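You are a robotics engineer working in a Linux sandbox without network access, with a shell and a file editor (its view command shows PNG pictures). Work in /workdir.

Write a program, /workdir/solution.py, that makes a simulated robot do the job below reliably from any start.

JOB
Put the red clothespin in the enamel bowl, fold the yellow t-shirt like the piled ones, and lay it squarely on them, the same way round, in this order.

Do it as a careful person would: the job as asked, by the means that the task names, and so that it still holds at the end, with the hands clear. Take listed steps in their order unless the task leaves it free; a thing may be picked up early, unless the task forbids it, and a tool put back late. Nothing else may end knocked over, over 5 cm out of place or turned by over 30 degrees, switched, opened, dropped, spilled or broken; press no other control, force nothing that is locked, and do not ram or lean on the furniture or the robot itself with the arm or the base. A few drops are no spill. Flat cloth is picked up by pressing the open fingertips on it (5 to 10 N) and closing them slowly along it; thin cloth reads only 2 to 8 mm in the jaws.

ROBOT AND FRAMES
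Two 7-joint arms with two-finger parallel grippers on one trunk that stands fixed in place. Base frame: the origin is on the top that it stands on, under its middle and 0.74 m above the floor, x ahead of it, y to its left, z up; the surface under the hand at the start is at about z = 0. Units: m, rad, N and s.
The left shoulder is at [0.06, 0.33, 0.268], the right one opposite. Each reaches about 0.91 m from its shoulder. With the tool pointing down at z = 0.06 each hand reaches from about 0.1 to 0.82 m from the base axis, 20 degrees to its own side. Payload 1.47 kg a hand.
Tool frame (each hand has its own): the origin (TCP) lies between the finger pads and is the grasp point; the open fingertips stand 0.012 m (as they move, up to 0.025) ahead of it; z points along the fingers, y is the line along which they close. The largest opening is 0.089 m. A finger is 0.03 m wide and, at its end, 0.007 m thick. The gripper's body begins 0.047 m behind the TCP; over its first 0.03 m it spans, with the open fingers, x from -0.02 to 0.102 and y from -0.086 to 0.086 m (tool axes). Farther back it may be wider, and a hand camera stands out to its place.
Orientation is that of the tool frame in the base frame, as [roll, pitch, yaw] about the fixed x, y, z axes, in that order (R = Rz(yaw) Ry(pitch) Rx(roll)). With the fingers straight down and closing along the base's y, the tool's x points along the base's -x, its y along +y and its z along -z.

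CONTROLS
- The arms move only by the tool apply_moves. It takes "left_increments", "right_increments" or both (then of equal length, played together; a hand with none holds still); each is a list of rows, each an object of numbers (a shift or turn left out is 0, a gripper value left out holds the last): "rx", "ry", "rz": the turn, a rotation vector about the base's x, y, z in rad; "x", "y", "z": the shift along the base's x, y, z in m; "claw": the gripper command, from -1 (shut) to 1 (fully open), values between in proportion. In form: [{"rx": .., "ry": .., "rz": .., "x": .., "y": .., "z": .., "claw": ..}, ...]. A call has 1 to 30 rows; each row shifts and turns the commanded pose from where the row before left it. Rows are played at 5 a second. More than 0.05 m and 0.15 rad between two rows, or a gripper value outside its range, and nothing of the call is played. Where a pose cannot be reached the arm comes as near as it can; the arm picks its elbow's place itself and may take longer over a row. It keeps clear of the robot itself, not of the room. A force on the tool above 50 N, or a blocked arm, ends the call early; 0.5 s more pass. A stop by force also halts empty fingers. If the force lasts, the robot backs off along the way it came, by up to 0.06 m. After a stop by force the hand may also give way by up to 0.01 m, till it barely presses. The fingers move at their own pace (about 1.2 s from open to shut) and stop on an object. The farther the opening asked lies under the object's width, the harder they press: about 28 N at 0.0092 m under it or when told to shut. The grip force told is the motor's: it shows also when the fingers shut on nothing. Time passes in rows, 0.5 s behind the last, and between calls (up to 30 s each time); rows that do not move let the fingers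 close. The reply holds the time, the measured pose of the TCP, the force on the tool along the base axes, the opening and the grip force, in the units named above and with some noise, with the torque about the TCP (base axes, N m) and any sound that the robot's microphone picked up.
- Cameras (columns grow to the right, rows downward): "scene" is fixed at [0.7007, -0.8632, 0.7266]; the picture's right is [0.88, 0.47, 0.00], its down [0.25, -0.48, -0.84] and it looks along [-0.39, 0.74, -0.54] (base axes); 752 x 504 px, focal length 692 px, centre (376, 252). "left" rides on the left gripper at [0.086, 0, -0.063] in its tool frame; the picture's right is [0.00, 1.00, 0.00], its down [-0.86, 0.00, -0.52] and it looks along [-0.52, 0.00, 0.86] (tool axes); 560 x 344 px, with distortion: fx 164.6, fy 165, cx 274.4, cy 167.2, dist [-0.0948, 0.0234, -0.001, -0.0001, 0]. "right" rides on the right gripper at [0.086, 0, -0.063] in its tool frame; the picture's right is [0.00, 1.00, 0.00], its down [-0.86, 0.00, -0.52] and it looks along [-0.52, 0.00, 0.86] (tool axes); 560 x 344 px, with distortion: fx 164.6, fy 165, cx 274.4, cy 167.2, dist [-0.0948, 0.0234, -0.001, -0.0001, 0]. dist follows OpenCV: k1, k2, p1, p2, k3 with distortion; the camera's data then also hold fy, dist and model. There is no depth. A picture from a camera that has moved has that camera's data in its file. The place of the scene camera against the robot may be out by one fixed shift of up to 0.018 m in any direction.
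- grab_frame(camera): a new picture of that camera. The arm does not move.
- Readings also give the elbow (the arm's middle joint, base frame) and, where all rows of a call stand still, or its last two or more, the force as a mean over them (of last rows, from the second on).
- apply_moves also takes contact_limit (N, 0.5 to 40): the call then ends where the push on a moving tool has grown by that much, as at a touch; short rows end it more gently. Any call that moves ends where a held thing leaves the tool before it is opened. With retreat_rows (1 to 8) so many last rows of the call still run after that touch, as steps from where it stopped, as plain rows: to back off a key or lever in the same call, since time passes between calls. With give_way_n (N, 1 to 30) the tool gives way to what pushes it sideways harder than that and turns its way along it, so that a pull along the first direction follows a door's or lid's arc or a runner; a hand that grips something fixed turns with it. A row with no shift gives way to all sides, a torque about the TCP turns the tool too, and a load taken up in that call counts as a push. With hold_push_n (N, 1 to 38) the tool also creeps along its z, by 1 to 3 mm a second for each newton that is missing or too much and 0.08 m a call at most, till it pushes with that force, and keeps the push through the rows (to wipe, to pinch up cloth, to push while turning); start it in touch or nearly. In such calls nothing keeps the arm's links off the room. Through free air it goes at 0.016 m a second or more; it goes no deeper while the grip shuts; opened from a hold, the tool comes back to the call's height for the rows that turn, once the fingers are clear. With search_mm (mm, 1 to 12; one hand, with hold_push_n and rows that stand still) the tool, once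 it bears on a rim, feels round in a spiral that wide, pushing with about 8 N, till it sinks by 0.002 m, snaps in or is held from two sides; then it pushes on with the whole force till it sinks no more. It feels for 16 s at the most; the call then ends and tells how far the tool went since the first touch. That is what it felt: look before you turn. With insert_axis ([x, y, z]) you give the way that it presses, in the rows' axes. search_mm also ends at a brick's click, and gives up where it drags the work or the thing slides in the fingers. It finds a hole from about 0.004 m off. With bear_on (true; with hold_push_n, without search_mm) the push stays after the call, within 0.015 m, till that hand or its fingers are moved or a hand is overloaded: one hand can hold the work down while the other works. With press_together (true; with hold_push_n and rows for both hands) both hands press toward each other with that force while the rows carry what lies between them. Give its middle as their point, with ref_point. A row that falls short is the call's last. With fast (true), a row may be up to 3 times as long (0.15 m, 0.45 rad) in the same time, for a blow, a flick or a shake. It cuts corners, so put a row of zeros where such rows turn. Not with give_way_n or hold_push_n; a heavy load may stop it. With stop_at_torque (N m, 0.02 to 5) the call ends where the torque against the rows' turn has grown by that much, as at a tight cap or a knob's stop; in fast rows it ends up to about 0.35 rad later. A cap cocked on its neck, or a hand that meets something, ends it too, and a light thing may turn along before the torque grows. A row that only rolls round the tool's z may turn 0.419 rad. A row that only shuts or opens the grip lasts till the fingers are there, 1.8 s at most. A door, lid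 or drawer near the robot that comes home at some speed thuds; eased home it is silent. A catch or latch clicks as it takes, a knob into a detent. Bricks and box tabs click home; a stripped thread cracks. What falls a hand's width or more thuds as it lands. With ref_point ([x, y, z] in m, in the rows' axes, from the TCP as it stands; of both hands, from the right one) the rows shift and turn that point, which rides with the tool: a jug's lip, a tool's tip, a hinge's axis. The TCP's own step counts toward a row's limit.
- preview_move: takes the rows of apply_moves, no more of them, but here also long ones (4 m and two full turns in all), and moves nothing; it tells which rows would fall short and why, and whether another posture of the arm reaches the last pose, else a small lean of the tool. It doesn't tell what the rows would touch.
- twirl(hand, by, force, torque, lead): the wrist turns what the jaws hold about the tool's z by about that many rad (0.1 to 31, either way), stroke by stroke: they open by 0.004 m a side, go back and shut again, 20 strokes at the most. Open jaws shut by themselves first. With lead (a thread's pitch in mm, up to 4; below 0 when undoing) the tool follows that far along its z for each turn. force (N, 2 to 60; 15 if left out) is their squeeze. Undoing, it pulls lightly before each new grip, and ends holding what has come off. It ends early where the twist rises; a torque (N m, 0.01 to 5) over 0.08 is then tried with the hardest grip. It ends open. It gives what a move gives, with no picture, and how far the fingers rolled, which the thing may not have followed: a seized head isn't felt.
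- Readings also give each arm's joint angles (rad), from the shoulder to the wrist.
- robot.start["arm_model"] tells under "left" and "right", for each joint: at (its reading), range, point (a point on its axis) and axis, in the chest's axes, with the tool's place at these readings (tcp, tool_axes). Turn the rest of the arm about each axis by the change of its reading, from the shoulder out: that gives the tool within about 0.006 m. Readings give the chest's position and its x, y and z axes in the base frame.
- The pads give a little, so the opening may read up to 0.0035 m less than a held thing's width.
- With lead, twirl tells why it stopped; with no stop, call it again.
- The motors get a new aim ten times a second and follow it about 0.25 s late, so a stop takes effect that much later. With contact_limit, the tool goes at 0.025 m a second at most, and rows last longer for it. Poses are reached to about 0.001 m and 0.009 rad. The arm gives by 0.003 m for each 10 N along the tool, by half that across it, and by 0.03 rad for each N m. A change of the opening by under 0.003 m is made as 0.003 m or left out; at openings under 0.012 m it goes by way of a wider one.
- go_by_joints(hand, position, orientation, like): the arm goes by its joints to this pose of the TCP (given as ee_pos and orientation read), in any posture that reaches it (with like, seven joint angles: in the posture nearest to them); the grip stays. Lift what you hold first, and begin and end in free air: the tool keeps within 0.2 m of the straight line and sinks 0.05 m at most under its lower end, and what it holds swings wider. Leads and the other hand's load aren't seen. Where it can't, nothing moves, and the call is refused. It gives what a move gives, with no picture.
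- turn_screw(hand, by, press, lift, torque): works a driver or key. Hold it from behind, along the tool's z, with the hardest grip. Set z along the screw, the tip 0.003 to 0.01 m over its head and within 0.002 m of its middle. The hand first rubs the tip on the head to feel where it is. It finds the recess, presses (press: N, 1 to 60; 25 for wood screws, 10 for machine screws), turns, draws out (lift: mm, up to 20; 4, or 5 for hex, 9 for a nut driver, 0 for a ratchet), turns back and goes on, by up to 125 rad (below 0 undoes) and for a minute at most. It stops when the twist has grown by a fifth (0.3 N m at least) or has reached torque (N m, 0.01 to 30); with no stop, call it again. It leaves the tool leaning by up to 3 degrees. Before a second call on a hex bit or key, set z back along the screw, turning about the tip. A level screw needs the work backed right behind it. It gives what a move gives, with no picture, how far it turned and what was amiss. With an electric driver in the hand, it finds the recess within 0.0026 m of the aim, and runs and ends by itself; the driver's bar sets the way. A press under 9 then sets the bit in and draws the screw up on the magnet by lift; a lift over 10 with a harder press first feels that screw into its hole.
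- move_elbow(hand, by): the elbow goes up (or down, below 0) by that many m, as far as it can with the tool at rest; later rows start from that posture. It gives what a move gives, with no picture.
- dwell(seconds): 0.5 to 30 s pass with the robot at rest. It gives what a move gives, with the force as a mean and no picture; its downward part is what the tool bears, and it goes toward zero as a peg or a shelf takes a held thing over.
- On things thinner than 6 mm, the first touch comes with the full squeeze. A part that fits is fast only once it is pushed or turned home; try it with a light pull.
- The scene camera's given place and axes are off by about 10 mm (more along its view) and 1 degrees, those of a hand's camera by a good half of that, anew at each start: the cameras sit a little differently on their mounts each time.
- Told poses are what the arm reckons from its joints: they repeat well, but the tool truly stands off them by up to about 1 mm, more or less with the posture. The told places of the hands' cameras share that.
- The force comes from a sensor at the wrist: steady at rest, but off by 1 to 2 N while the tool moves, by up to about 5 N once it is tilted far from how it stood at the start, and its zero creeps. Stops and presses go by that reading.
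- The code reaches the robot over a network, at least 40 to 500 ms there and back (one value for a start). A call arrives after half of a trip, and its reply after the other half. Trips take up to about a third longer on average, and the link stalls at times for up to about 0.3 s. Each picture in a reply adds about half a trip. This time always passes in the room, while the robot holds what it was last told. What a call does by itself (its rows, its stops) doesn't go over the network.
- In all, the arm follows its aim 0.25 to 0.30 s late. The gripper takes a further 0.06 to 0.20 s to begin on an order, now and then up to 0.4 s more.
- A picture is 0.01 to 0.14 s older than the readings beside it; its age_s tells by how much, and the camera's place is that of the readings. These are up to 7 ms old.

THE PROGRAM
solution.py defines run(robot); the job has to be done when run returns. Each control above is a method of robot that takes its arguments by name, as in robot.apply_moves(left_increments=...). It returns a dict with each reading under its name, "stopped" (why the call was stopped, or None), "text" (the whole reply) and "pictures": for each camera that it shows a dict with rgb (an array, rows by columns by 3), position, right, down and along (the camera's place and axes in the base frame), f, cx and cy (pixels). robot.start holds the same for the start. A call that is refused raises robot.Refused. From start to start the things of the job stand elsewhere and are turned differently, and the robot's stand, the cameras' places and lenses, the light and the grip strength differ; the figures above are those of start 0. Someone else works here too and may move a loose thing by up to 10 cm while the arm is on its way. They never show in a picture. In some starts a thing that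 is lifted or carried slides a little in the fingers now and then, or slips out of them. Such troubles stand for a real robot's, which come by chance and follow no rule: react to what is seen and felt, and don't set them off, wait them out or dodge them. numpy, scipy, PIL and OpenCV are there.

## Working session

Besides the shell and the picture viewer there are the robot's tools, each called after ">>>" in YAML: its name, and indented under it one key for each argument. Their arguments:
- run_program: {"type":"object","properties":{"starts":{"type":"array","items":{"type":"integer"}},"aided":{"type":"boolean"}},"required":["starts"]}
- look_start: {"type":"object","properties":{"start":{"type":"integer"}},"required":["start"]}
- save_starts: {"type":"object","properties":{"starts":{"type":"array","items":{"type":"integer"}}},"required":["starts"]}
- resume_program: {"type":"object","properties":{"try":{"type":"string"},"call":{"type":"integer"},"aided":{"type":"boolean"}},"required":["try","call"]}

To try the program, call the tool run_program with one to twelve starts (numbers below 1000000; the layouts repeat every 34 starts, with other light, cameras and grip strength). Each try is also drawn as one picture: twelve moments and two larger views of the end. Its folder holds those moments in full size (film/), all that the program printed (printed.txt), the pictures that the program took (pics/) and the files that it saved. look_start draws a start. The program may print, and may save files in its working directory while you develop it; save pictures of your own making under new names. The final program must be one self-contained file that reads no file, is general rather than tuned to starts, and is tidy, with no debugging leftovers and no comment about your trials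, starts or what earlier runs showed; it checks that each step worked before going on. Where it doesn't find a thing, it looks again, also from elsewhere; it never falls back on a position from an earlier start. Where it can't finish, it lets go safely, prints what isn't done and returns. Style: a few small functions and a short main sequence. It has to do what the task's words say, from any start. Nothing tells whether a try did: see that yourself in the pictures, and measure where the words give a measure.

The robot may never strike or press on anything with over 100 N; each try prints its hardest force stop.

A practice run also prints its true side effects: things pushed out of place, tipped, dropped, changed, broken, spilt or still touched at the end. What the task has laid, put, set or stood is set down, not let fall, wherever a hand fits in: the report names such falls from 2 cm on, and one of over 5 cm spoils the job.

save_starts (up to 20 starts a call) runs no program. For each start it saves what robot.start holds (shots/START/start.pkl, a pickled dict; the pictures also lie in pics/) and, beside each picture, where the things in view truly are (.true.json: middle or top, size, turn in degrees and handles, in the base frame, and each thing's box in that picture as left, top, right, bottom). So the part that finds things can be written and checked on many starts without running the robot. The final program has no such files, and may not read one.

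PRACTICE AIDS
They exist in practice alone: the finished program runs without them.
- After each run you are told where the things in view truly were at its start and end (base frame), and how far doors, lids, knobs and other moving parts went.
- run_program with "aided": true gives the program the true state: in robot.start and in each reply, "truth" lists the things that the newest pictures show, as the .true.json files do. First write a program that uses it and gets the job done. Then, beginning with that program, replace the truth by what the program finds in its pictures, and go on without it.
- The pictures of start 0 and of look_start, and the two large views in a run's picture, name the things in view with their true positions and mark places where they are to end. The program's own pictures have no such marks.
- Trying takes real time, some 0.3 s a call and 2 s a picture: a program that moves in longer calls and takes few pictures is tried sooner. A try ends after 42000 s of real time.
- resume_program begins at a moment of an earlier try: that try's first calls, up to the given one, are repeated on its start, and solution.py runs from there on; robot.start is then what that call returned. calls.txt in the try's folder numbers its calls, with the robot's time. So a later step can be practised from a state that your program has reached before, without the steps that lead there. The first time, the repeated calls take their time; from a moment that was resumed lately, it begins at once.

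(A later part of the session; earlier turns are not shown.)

View /workdir/view/a.png

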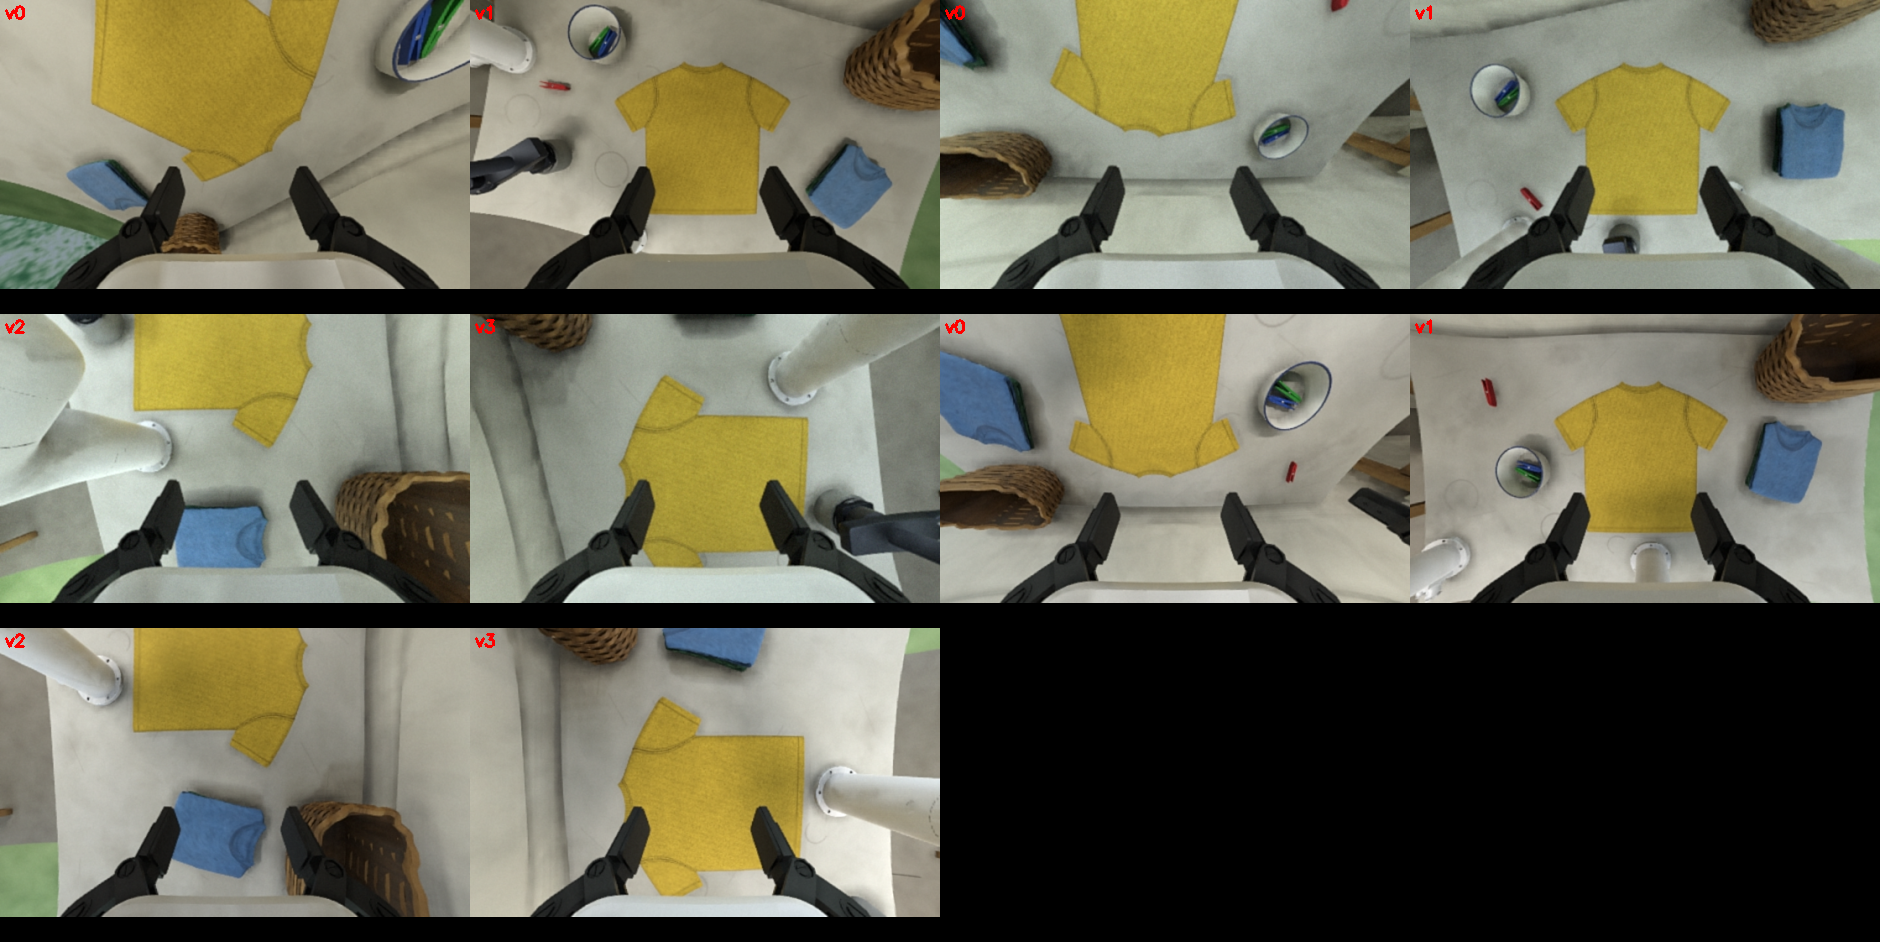

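```bash
cd /workdir; ls; ls dev runs; cat dev/base.py
```

```text
dev
pics
runs
shots
solution.py
start0
view
dev:
base.py
centres.py
e1.py
e2.py
e3.py
e4.py
e5.py
e6.py
kin.py
mock.py
mont.py
sheet.py
tops.py
vis.py

runs:
002_start1
004_start19
005_start9
006_start1
006_start32
006_start4
006_start9
007_start1
007_start17
007_start21
007_start27
007_start3
007_start32
007_start4
007_start5
007_start6
007_start7
007_start8
007_start9
008_start0
008_start1
008_start13
008_start14
008_start15
008_start18
008_start2
008_start20
008_start23
008_start4
008_start7
008_start9
009_start1
009_start22
009_start24
009_start26
import time, pickle, json
import numpy as np
import cv2
from scipy.spatial.transform import Rotation as Rot

DOWN = np.diag([-1.0, 1.0, -1.0])
LOG = open('log.txt','w')
def log(*a): print(*a, file=LOG, flush=True)
def Rz(a): return Rot.from_rotvec([0,0,a]).as_matrix()
def Ry(a): return Rot.from_rotvec([0,a,0]).as_matrix()
def Rx(a): return Rot.from_rotvec([a,0,0]).as_matrix()
def down(yaw=0.0, tilt=0.0, roll=0.0):
    return Rz(yaw) @ Ry(tilt) @ Rx(roll) @ DOWN
def claw_of(w): return float(np.clip(2*w/0.089-1,-1,1))

class Bot:
    def __init__(s, robot):
        s.r = robot; s.last = robot.start; s.t0=time.time()
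        s.arm = {h:Arm(robot.start,h) for h in ('left','right')}
    def pos(s, h): return np.array(s.last[h+'_ee_pos'])
    def rot(s, h): return Rot.from_euler('xyz', s.last[h+'_orientation']).as_matrix()
    def show(s, tag='', h='right'):
        l = s.last
        log(f"[{l['clock']:.1f} {time.time()-s.t0:.0f}] {tag} {h[0].upper()} p={l[h+'_ee_pos']} f={l[h+'_ft_force']} gap={l[h+'_finger_gap']} g={l[h+'_grasp_force']} q={np.round(l[h+'_joint angles'],1)}", 'STOP:'+str(l['stopped'])[:90] if l['stopped'] else '')
    def call(s, **kw):
        s.last = s.r.apply_moves(**kw); return s.last
    def rows(s, h, poses, claw=None):
        p, R = s.pos(h), s.rot(h); out = []
        for i, (q, Q) in enumerate(poses):
            d = q - p; w = Rot.from_matrix(Q @ R.T).as_rotvec()
            n = int(np.ceil(max(np.linalg.norm(d)/0.049, np.linalg.norm(w)/0.148, 1e-6)))
            row = {k: float(v)/n for k, v in zip(('x','y','z','rx','ry','rz'), np.r_[d,w])}
            if claw is not None: row['claw'] = float(claw if np.isscalar(claw) else claw[i])
            out += [row]*n; p, R = q, Q
        return out
    def path(s, h, poses, claw=None, tag='', **kw):
        s.play({h:s.rows(h,poses,claw)}, **kw)
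        e=np.linalg.norm(s.pos(h)-poses[-1][0]); s.show(tag+(f' SHORT {e:.3f}' if e>0.006 else ''),h)
        if e>0.01 and not kw: print('short',tag,round(e,3))
    def play(s, rows, **kw):
        n = len(next(iter(rows.values())))
        for i in range(0, n, 30):
            s.call(**{h+'_increments': r[i:i+30] for h, r in rows.items()}, **kw)
            if s.last['stopped']: break
        return s.last
    def posture(s,h,p,R):
        A=s.arm[h]; d=p-A.pt[0]; az=np.arctan2(d[1],d[0])*A.ax[0][2]
        sols=[A.ik(p,R,[az,0,0,1.8,0,1.2,j]) for j in (-2,0,2)]
        return min(sols,key=lambda x:x[1]*100+abs(x[0][6])*0.1+abs(x[0][4]))[0]
    def jump(s,h,p,R):
        s.last=s.r.go_by_joints(hand=h,position=[float(x) for x in p],orientation=Rot.from_matrix(R).as_euler('xyz').tolist(),like=s.posture(h,p,R).tolist()); s.show('jump',h)
    def pic(s, cam, tag=None):
        r = s.r.grab_frame(camera=cam); c=r['pictures'][cam]; s.truth=r.get('truth')
        if tag:
            cv2.imwrite(f'{tag}.png',c['rgb'][:,:,::-1]); json.dump({k:(v.tolist() if hasattr(v,'tolist') else v) for k,v in c.items() if k!='rgb'},open(f'{tag}.json','w'))
        return c

class Shirt:
    def __init__(s, truth):
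        t = [t for t in truth if t['name']=='yellow t-shirt'][0]
        c = np.array(t['own_corners']); s.o = (c[0]+c[1])/2; s.o[2]=0
        d = np.array(t['neck'])-s.o; s.yaw = np.arctan2(d[1],d[0])
        json.dump([s.o.tolist(),s.yaw],open('frame.json','w'))
    def __call__(s,u,v,z=0.0): return s.o + Rz(s.yaw)@np.array([u,v,z])
def layout(robot):
    p=np.array(robot.start['pictures']['scene']['position']); q=np.array(robot.start['right_ee_pos'])
    c=[t for t in robot.start['truth'] if t['name']=='yellow t-shirt'][0]['centre']
    return int(np.argmin(np.linalg.norm(np.array(CENTRES)-c[:2],axis=1)))
def pinch(b, h, w, push=7, n=4):
    b.play({h:[dict(z=-0.001)]*1+[dict(x=1e-4*(-1)**i,claw=claw_of(w*(1-(i+1)/n))) for i in range(n)]+[dict(z=0.0)]*1}, hold_push_n=push); b.show('pinch',h)
def tool(S, psi=0.0, lean=0.0, pitch=0.0):
    return Rz(S.yaw)@Rx(lean)@Ry(pitch)@Rz(psi)@DOWN
def at(tip,R,ahead=0.025): return np.array(tip)-ahead*R[:,2], R
PI=np.pi
def project(c,P):
    d=P-c['position']; z=d@c['along']; x=d@c['right']/z; y=d@c['down']/z
    r2=x*x+y*y
    if c.get('dist') is not None:
        k1,k2,p1,p2,k3=c['dist']; g=1+k1*r2+k2*r2**2+k3*r2**3
        x,y=x*g+2*p1*x*y+p2*(r2+2*x*x), y*g+p1*(r2+2*y*y)+2*p2*x*y
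    return np.where(z<0.01,-99,c['cx']+c['f']*x),np.where(z<0.01,-99,c['cy']+c.get('fy',c['f'])*y)
class Frame:
    def __init__(s,o,yaw): s.o=np.array([o[0],o[1],0.0]); s.yaw=yaw
    def __call__(s,u,v,z=0.0): return s.o + Rz(s.yaw)@np.array([u,v,z])
def yellow(c,S,z=0.008):
    U,V=np.meshgrid(np.arange(-0.15,0.6,0.002),np.arange(-0.3,0.3,0.002),indexing='ij')
    P=np.stack([U,V,0*U+z],-1)@Rz(S.yaw).T+S.o
    u,v=project(c,P); im=cv2.remap(c['rgb'],u.astype(np.float32),v.astype(np.float32),cv2.INTER_LINEAR).astype(float)
    m=((np.minimum(im[...,0],im[...,1]*1.15)-im[...,2])>0.4*im[...,0])&(im[...,0]>60)&(im[...,1]>0.62*im[...,0])
    n,l,st,_=cv2.connectedComponentsWithStats(m.astype(np.uint8)); m=l==1+np.argmax(st[1:,4])
    return np.c_[U[m],V[m]]
def rect(pts,S):
    (cu,cv),(a,bb),ang=cv2.minAreaRect(pts.astype(np.float32)); ang=np.radians(ang)
    while ang>PI/4: ang-=PI/2; a,bb=bb,a
    while ang<-PI/4: ang+=PI/2; a,bb=bb,a
    log('rect',np.round([cu,cv,a,bb,np.degrees(ang)],3))
    return Frame(S(cu,cv),S.yaw+ang),a,bb
SH=np.array([0.06,-0.33,0.268])
def span(p,R):
    d=p-0.247*R[:,2]-SH; a=d@R[:,2]; return np.hypot(a,np.linalg.norm(d-a*R[:,2])-0.076)
def fit(tip,R):
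    d=np.array(tip)-SH; ax=np.cross(d,[0,0,1]); ax/=np.linalg.norm(ax)
    for t in np.arange(0,1.6,0.02):
        p,Q=at(tip,Rot.from_rotvec(ax*t).as_matrix()@R)
        if span(p,Q)<0.63: break
    return p,Q
def pile_of(truth):
    for t in truth:
        if t['name']=='folded blue t-shirt': return Frame(t['centre'],np.radians(t['yaw']+90))
```

```bash
cd /workdir; cat dev/kin.py; cat dev/e5.py; cat dev/e6.py; cat dev/mock.py; cat dev/vis.py dev/tops.py dev/mont.py
```

```text
class Arm:
    """Kinematics of one arm, from the model that the robot gives at the start."""
    def __init__(s, start, hand):
        m = start['arm_model'][hand]
        o = np.array(start['chest position']); A = np.array(start['chest axes']).T
        s.at = np.array(m['at']); s.lim = np.array(m['range'])
        s.pt = np.array(m['point']) @ A.T + o; s.ax = np.array(m['axis']) @ A.T
        s.ax /= np.linalg.norm(s.ax, axis=1)[:, None]
        s.tcp = A @ m['tcp'] + o; s.R = A @ np.array(m['tool_axes']).T
    def fk(s, q):
        R, t = np.eye(3), np.zeros(3); P, W = [], []
        Ts = Rot.from_rotvec(s.ax * (np.asarray(q) - s.at)[:, None]).as_matrix()
        for p, a, T in zip(s.pt, s.ax, Ts):
            P.append(R @ p + t); W.append(R @ a)
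            t = t + R @ (p - T @ p); R = R @ T
        return R @ s.tcp + t, R @ s.R, np.array(P), np.array(W)
    def ik(s, p, R, q, iters=60):
        q = np.array(q, float)
        for _ in range(iters):
            x, Q, P, W = s.fk(q)
            e = np.r_[p - x, 0.3 * Rot.from_matrix(R @ Q.T).as_rotvec()]
            J = np.vstack([np.cross(W, x - P).T, 0.3 * W.T])
            Ji = J.T @ np.linalg.inv(J @ J.T + 1e-4 * np.eye(6))
            g = np.zeros(7); g[2] = -0.3 * q[2]
            d = Ji @ e + (np.eye(7) - Ji @ J) @ g
            q = np.clip(q + d / max(1, np.abs(d).max() / 0.3), s.lim[:, 0], s.lim[:, 1])
            if np.abs(d).max() < 1e-3: break
        return q, np.linalg.norm(e)
D=dict(g=(0.30,0.215),hk=0.55,l1=0.8,w=0.03,n=10,v0=0.104,z1=0.018,du=0.0,hw=0.03,hhk=0.5,grip=None,gw=0.06,cu=0.425)
VAR={1:dict(H=3),4:dict(H=3,hw=0.07,cu=0.40,hk=0.45),9:dict(H=2,hk=0.35,grip='fold'),7:dict(H=3,hw=0.05,cu=0.415,du=0.01),
 0:dict(H=1,grip='fold'),2:dict(H=1,grip='side',hk=0.45),13:dict(H=1,grip='collar',hw=0.045,du=0.015),14:dict(H=1,grip='fold',gw=0.085,hhk=0.35,hw=0.045,g=(0.305,0.222)),
 15:dict(H=2,grip='side',g=(0.29,0.21)),20:dict(H=2,grip='fold',hw=0.05,cu=0.415,hk=0.45,du=-0.015),23:dict(H=1,grip='side',gw=0.085,hhk=0.65,l1=0.5),18:dict(H=1,grip='fold',gw=0.04,hw=0.06,w=0.04)}
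def let_go(b,p,R,w=0.03):
    b.path('right',[(p+[0,0,0.001*i],R) for i in (1,2,3)]+[(p-0.04*R[:,2],R),(p-0.04*R[:,2]+[0,0,0.08],R)],claw_of(w),'release')
def take(b,tip,R,w,z=0.003):
    b.jump('right',*at(tip+[0,0,0.12],R))
    b.path('right',[at(tip+[0,0,h],R) for h in (0.08,0.045,0.012+z,z)],claw_of(w),'down')
    pinch(b,'right',w,n=4 if w<0.05 else 6)
def look(b,F,u,tag,z=0.3):
    b.jump('right',F(u,0,z),down(F.yaw-PI,0.5)); b.play({'right':[dict(claw=1.0)]}); return b.pic('right',tag)
def side(b,S,sg,P):
    u,vg=P['g']
    take(b,S(u,sg*vg),tool(S,-PI),P['w'])
    L=vg-P['v0']; A=[]
    for t in np.arange(1,P['n']+1)/P['n']:
        a=PI*t; R=tool(S,-PI,sg*P['l1']*t)
        A.append(at(S(u+P['du']*t,sg*(P['v0']+L*np.cos(a)),0.004+(P['z1']-0.004)*t+L*P['hk']*np.sin(a)),R))
    b.path('right',A,tag='over'); let_go(b,*A[-1])
def snap(b,tag):
    b.pic('scene',tag+'_s'); b.pic('left',tag+'_l'); b.pic('right',tag+'_r')
def run(robot):
    b = Bot(robot); S = Shirt(robot.start['truth']); k=layout(robot)
    P=dict(D,**VAR[k]); log(k,P)
    b.jump('left',np.array([0.3,0.33,0.15]),down(-1.2,-0.5))
    side(b,S,1,P); side(b,S,-1,P)
    F,Ls,Ws=rect(yellow(look(b,S,0.2,'strip'),S),S); Pl=pile_of(b.truth)
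    if Pl is None: Pl=Frame(S(0.12,-0.36),S.yaw); print('no pile')
    json.dump([Pl.o.tolist(),Pl.yaw],open('pile.json','w'))
    F=Frame(F(-Ls/2,0),F.yaw); H=P['H']; ts=np.arange(1,15)/14
    if H==3:
        take(b,F(P['cu'],0),tool(F,-PI/2),P['hw']); b.pic('right','grip')
        b.path('right',[fit(F(P['cu']-0.17*t,0,0.53*t),tool(F,-PI/2)) for t in ts],tag='lift'); snap(b,'lift')
        p0=F(P['cu']-0.17,0,0.53); p1=Pl(0.11,0,0.53)
        b.path('right',[fit(p0+(p1-p0)*t,down(F.yaw-PI/2+(Pl.yaw-F.yaw-PI)*t)) for t in np.arange(1,25)/24],tag='carry'); snap(b,'carry')
        b.path('right',[fit(Pl(0.11-0.26*t,0,0.50-0.26*t),tool(Pl,-1.5*PI)) for t in ts],tag='lay'); snap(b,'lay')
        A=[fit(Pl(-0.15+0.245*t,0,0.24-0.175*t**1.3),tool(Pl,-1.5*PI,0,0.6*t)) for t in ts]
        b.path('right',A,tag='over'); snap(b,'over'); let_go(b,*A[-1],w=P['hw'])
    else:
        u0,u1=(P['hw']/2-0.006,0.425) if H==1 else (P['cu'],0.025); sg=np.sign(u1-u0)
        take(b,F(u0,0),tool(F,-PI/2),P['hw']); b.pic('right','grip')
        A=[fit(F(u0+(u1-u0)*(1-np.cos(PI*t))/2,0,0.004+0.018*t+0.21*P['hhk']*np.sin(PI*t)),tool(F,-PI/2,0,0.3*t*sg if H==1 else 0)) for t in ts]
        b.path('right',A[:8],tag='half'); snap(b,'half')
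        b.path('right',A[8:],tag='over'); let_go(b,*A[-1],w=P['hw'])
        G,Lp,Wp=rect(yellow(look(b,S,0.2,'pack'),S,0.015),S)
        # direction of the gripped edge, in the package's frame; where it has to end on the pile
        e={'fold':PI if H==1 else 0,'collar':0 if H==1 else PI,'side':PI/2}[P['grip']]; L=Wp if P['grip']=='side' else Lp
        e2={'fold':PI,'collar':0,'side':-PI/2}[P['grip']]
        E=Frame(G.o,G.yaw+e); T=Frame(Pl.o,Pl.yaw+e2); gw=P['gw']
        turn=(T.yaw-E.yaw+(PI if H==1 else 0)+PI)%(2*PI)-PI
        y0=G.yaw+(-PI if P['grip']=='side' else -PI/2)
        if P['grip']!='side': turn=turn if turn<0 else turn-2*PI
        else:
            if abs(turn)>PI/2: turn=turn if turn<0 else turn-2*PI; y0+=PI*0.0
        log('turn',turn)
        g=L/2-gw/2+0.008
        ax=Rz(E.yaw)@[0,1,0]
        take(b,E(g,0),Rot.from_rotvec(ax*np.arctan(0.008/gw)).as_matrix()@down(y0),gw,z=0.012); b.pic('right','grip2')
        ts=np.arange(1,9)/8
        b.path('right',[fit(E(g-0.12*t*t,0,0.02+0.28*t),down(y0)) for t in ts],tag='lift'); snap(b,'lift')
        p0=E(g-0.12,0,0.30); p1=T(-L/2-0.02,0,0.30)
        b.path('right',[fit(p0+(p1-p0)*t,down(y0+turn*t)) for t in np.arange(1,25)/24],tag='carry'); snap(b,'carry')
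        ax=Rz(T.yaw)@[0,1,0]
        A=[fit(T(-L/2-0.02+(L-0.01)*np.sin(PI/2*t),0,0.055+(L-0.02)*np.cos(PI/2*t)),Rot.from_rotvec(ax*0.6*t).as_matrix()@down(y0+turn)) for t in np.arange(0,11)/10]
        b.path('right',A,tag='lay'); snap(b,'over'); let_go(b,*A[-1],w=0.05)
    b.pic('scene','end_s')
    d=Pl.o-SH; az=np.arctan2(d[1],d[0])
    b.jump('right',Pl.o+[0,0,0.25]+Rz(az)@[-0.08,0,0],down(az-PI/2,0.5)); b.play({'right':[dict(claw=1.0)]}); b.pic('right','end')
    print(round(time.time()-b.t0))
def run(robot):
    b = Bot(robot); S = Shirt(robot.start['truth']); k=layout(robot)
    def view(p,R,tag): b.jump('right',p,R); b.pic('right',tag)
    b.pic('right','v0')
    az=0.35-1.3*S.yaw
    b.jump('left',np.array([0.06+0.26*np.cos(az),0.33+0.26*np.sin(az),0.42]),down(az+PI/2))
    view(S(0.2,0,0.30),down(S.yaw-PI,0.5),'v1')
    view(S(0.25,-0.30,0.24),down(S.yaw-PI/2,0.5),'v2')
    view(S(0.25,-0.05,0.22),down(S.yaw-1.5*PI,0.5),'v3')
    if k!=1: return
    for r in (0.22,0.20,0.18,0.16,0.14,0.12):
      for psi in (-PI/2,-1.5*PI):
        az=1.0; R=down(psi); p=np.array([0.06+r*np.cos(az),-0.33+r*np.sin(az),0.06]); p0=np.array([0.06+0.3*np.cos(az),-0.33+0.3*np.sin(az),0.15])
        b.jump('right',p0,R)
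        t=robot.preview_move(right_increments=b.rows('right',[(p+[0,0,0.09],R),(p,R)]))
        log(r,round(psi,1),t['text'][:400], list(t.keys()) if r==0.22 else '')
        b.path('right',[(p+[0,0,0.09],R),(p,R)],claw_of(0.04),tag='near'); log('  tilt',np.round(b.rot('right')[:,2],2))
        b.path('right',[(p0,R)],tag='back')
"kinematic stand-in for the robot, to catch errors before a slow run"
import sys,os,pickle,json,numpy as np,cv2
from scipy.spatial.transform import Rotation as Rot
os.makedirs('/tmp/mock',exist_ok=True)
src=open('/workdir/solution.py').read()
class Mock:
    class Refused(Exception): pass
    def __init__(s,i,ns):
        s.start=pickle.load(open(f'/workdir/shots/{i}/start.pkl','rb')); th={}
        for c in ['scene','left','right']:
            for t in json.load(open(f'/workdir/shots/{i}/pics/000_{c}.true.json'))['things']: th[t['name']]=t
        s.start['truth']=list(th.values()); s.s=dict(s.start); s.ns=ns; s.arm={h:ns['Arm'](s.start,h) for h in('left','right')}
    def set(s,h,p,R,q):
        q,e=s.arm[h].ik(p,R,q,15)
        if e>0.003: print('  IK',h,np.round(p,2),round(e,3),np.round(q,1))
        s.s[h+'_ee_pos']=list(p); s.s[h+'_orientation']=list(Rot.from_matrix(R).as_euler('xyz')); s.s[h+'_joint angles']=q
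    def apply_moves(s,**kw):
        for h in('left','right'):
            rows=kw.get(h+'_increments',[]); assert len(rows)<=30
            for r in rows:
                d=np.array([r.get(k,0) for k in 'xyz']); w=np.array([r.get('r'+k,0) for k in 'xyz']); assert np.linalg.norm(d)<=0.05 and np.linalg.norm(w)<=0.15
                s.set(h,s.s[h+'_ee_pos']+d,(Rot.from_rotvec(w)*Rot.from_euler('xyz',s.s[h+'_orientation'])).as_matrix(),s.s[h+'_joint angles']); s.s['clock']+=0.2/len([k for k in kw if 'incr' in k])
        s.s['clock']+=0.7; return dict(s.s)
    def go_by_joints(s,hand,position,orientation,like=None):
        s.set(hand,np.array(position),Rot.from_euler('xyz',orientation).as_matrix(),like); s.s['clock']+=3; return dict(s.s)
    def grab_frame(s,camera): return dict(s.s,pictures={camera:s.start['pictures'][camera]})
os.chdir('/tmp/mock')
for i in map(int,sys.argv[1:]):
    ns={}; exec(src,ns)
    if 'rect' in ns:
        n=[0]
        def rect(p,S,ns=ns,n=n):
            n[0]+=1
            return (ns['Frame'](S(0.225,0),S.yaw),0.45,0.18) if n[0]==1 else (ns['Frame'](S(0.335 if ns['VAR'][i%34].get('H',1)==1 else 0.11,0),S.yaw),0.23,0.18)
        ns['rect']=rect; ns['yellow']=lambda *a:None
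    print('start',i); m=Mock(i,ns); ns['run'](m); print('  clock',round(m.s['clock']))
import json, cv2, numpy as np
def load(f):
    c=json.load(open(f[:-4]+'.json')); c={k:(np.array(v) if isinstance(v,list) else v) for k,v in c.items()}
    c['rgb']=cv2.imread(f)[:,:,::-1].copy(); return c
def project(c,P):
    d=P-c['position']; z=d@c['along']; x=d@c['right']/z; y=d@c['down']/z
    r2=x*x+y*y
    if c.get('dist') is not None:
        k1,k2,p1,p2,k3=c['dist']; g=1+k1*r2+k2*r2**2+k3*r2**3
        x,y=x*g+2*p1*x*y+p2*(r2+2*x*x), y*g+p1*(r2+2*y*y)+2*p2*x*y
    u=c['cx']+c['f']*x; v=c['cy']+c.get('fy',c['f'])*y
    bad=(z<0.01)
    return np.where(bad,-99,u),np.where(bad,-99,v)
def top(c,o,yaw,ur=(-0.06,0.52),vr=(-0.32,0.32),z=0.003,res=0.001,grid=True):
    U,V=np.meshgrid(np.arange(ur[1],ur[0],-res),np.arange(vr[1],vr[0],-res),indexing='ij')
    P=np.stack([o[0]+U*np.cos(yaw)-V*np.sin(yaw),o[1]+U*np.sin(yaw)+V*np.cos(yaw),0*U+z],-1)
    u,v=project(c,P)
    im=cv2.remap(c['rgb'],u.astype(np.float32),v.astype(np.float32),cv2.INTER_CUBIC)[:,:,::-1].copy()
    if grid:
        for a in np.arange(-1,1,0.05):
            for b in np.arange(-1,1,0.05):
                p=(int(round((vr[1]-b)/res)),int(round((ur[1]-a)/res)))
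                cv2.circle(im,p,2 if abs(a)<1e-6 or abs(b)<1e-6 else 1,(0,0,255),-1)
    return im
import sys,glob,os; sys.path.insert(0,'dev')
from vis import *
# usage: tops.py run tag cols res [u0 u1 v]
run,tags,cols,res=sys.argv[1],sys.argv[2].split(','),int(sys.argv[3]),float(sys.argv[4])
u0,u1,v=map(float,sys.argv[5:8]) if len(sys.argv)>5 else (-0.04,0.48,0.19)
ims=[]
for d in sorted(glob.glob(f'runs/{run}_*'),key=lambda d:int(d.split('start')[1].split('_')[0])):
  for tag in tags:
    f=f'{d}/{tag}.png'
    if not os.path.exists(f): continue
    o,y=json.load(open(d+'/frame.json'))
    im=top(load(f),o,y,ur=(u0,u1),vr=(-v,v),res=res,z=0.008)
    im=np.clip(im*1.2,0,255).astype(np.uint8)
    cv2.putText(im,d.split('start')[1]+' '+tag,(4,18),0,0.6,(255,0,0),2); ims.append(im)
while len(ims)%cols: ims.append(np.zeros_like(ims[0]))
cv2.imwrite('view/a.png',np.vstack([np.hstack(ims[i:i+cols]) for i in range(0,len(ims),cols)]))
import sys, cv2, numpy as np
out=sys.argv[1]; cols=int(sys.argv[2]); W=int(sys.argv[3])
ims=[]
for f in sys.argv[4:]:
    im=cv2.imread(f); h=int(W*0.67)
    sc=min(W/im.shape[1],h/im.shape[0])
    im=cv2.resize(im,None,fx=sc,fy=sc,interpolation=cv2.INTER_CUBIC if sc>1 else cv2.INTER_AREA)
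    c=np.zeros((h,W,3),np.uint8); c[:im.shape[0],:im.shape[1]]=im[:h,:W]
    cv2.putText(c,f.split('/')[-1][:-4],(5,18),0,0.55,(0,0,255),2); ims.append(c)
while len(ims)%cols: ims.append(np.zeros_like(ims[0]))
cv2.imwrite(out,np.vstack([np.hstack(ims[i:i+cols]) for i in range(0,len(ims),cols)]))
```

```bash
cd /workdir; python3 dev/mont.py view/a.png 2 840 runs/009_start{1,22,24,26}/v1.png; ls runs/009_start1 runs/009_start1/pics shots/1 shots/1/pics; cat runs/009_start1/v1.json; cat shots/1/pics/000_left.true.json | head -c 2500
```

```text
runs/009_start1:
calls.txt
film
film.png
frame.json
log.txt
pics
printed.txt
solution.py
v0.json
v0.png
v1.json
v1.png
v2.json
v2.png
v3.json
v3.png

runs/009_start1/pics:
000_left.json
000_left.png
000_right.json
000_right.png
000_scene.json
000_scene.png
001_right.json
001_right.png
005_right.json
005_right.png
007_right.json
007_right.png
011_right.json
011_right.png

shots/1:
pics
start.pkl

shots/1/pics:
000_left.json
000_left.png
000_left.true.json
000_right.json
000_right.png
000_right.true.json
000_scene.json
000_scene.png
000_scene.true.json
{"position": [0.4276, -0.189, 0.3963], "right": [-0.0003, -1.0, -0.0004], "down": [-0.9991, 0.0004, 0.0432], "along": [-0.0432, 0.0004, -0.9991], "f": 164.6, "cx": 274.4, "cy": 167.2, "fy": 165.0, "dist": [-0.0948, 0.0234, -0.001, -0.0001, 0.0], "model": "radial", "age_s": 0.041}{"time_s": 0.0, "things": [{"name": "red clothespin", "centre": [0.185, 0.067, 0.008], "size": [0.084, 0.016, 0.016], "yaw": 64.0, "tilt": 0, "foot_top_z": [0.0, 0.016], "box": [101, -141, 206, -46]}, {"name": "enamel bowl", "centre": [0.482, 0.233, 0.025], "size": [0.144, 0.144, 0.051], "yaw": -23.0, "tilt": 0, "foot_top_z": [0.0, 0.051], "box": [255, 122, 338, 196]}, {"name": "yellow t-shirt", "centre": [0.414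, -0.188, 0.002], "corners": [[0.529, 0.065, 0.003], [0.182, -0.022, 0.002], [0.183, -0.355, 0.002], [0.529, -0.44, 0.003]], "top_z": 0.008, "own_corners": [[0.183, -0.355, 0.002], [0.182, -0.022, 0.002], [0.529, 0.065, 0.003], [0.529, -0.44, 0.003]], "lies_open": 1.0, "neck": [0.617, -0.188, 0.002], "box": [-1217, -709, 220, 244]}, {"name": "green clothespin", "centre": [0.477, 0.222, 0.012], "size": [0.084, 0.016, 0.016], "yaw": 153.0, "tilt": 0, "foot_top_z": [0.004, 0.02], "box": [276, 131, 302, 171]}, {"name": "blue clothespin", "centre": [0.487, 0.244, 0.012], "size": [0.084, 0.016, 0.016], "yaw": -15.0, "tilt": 0, "foot_top_z": [0.004, 0.02], "box": [291, 134, 313, 175]}]}
```

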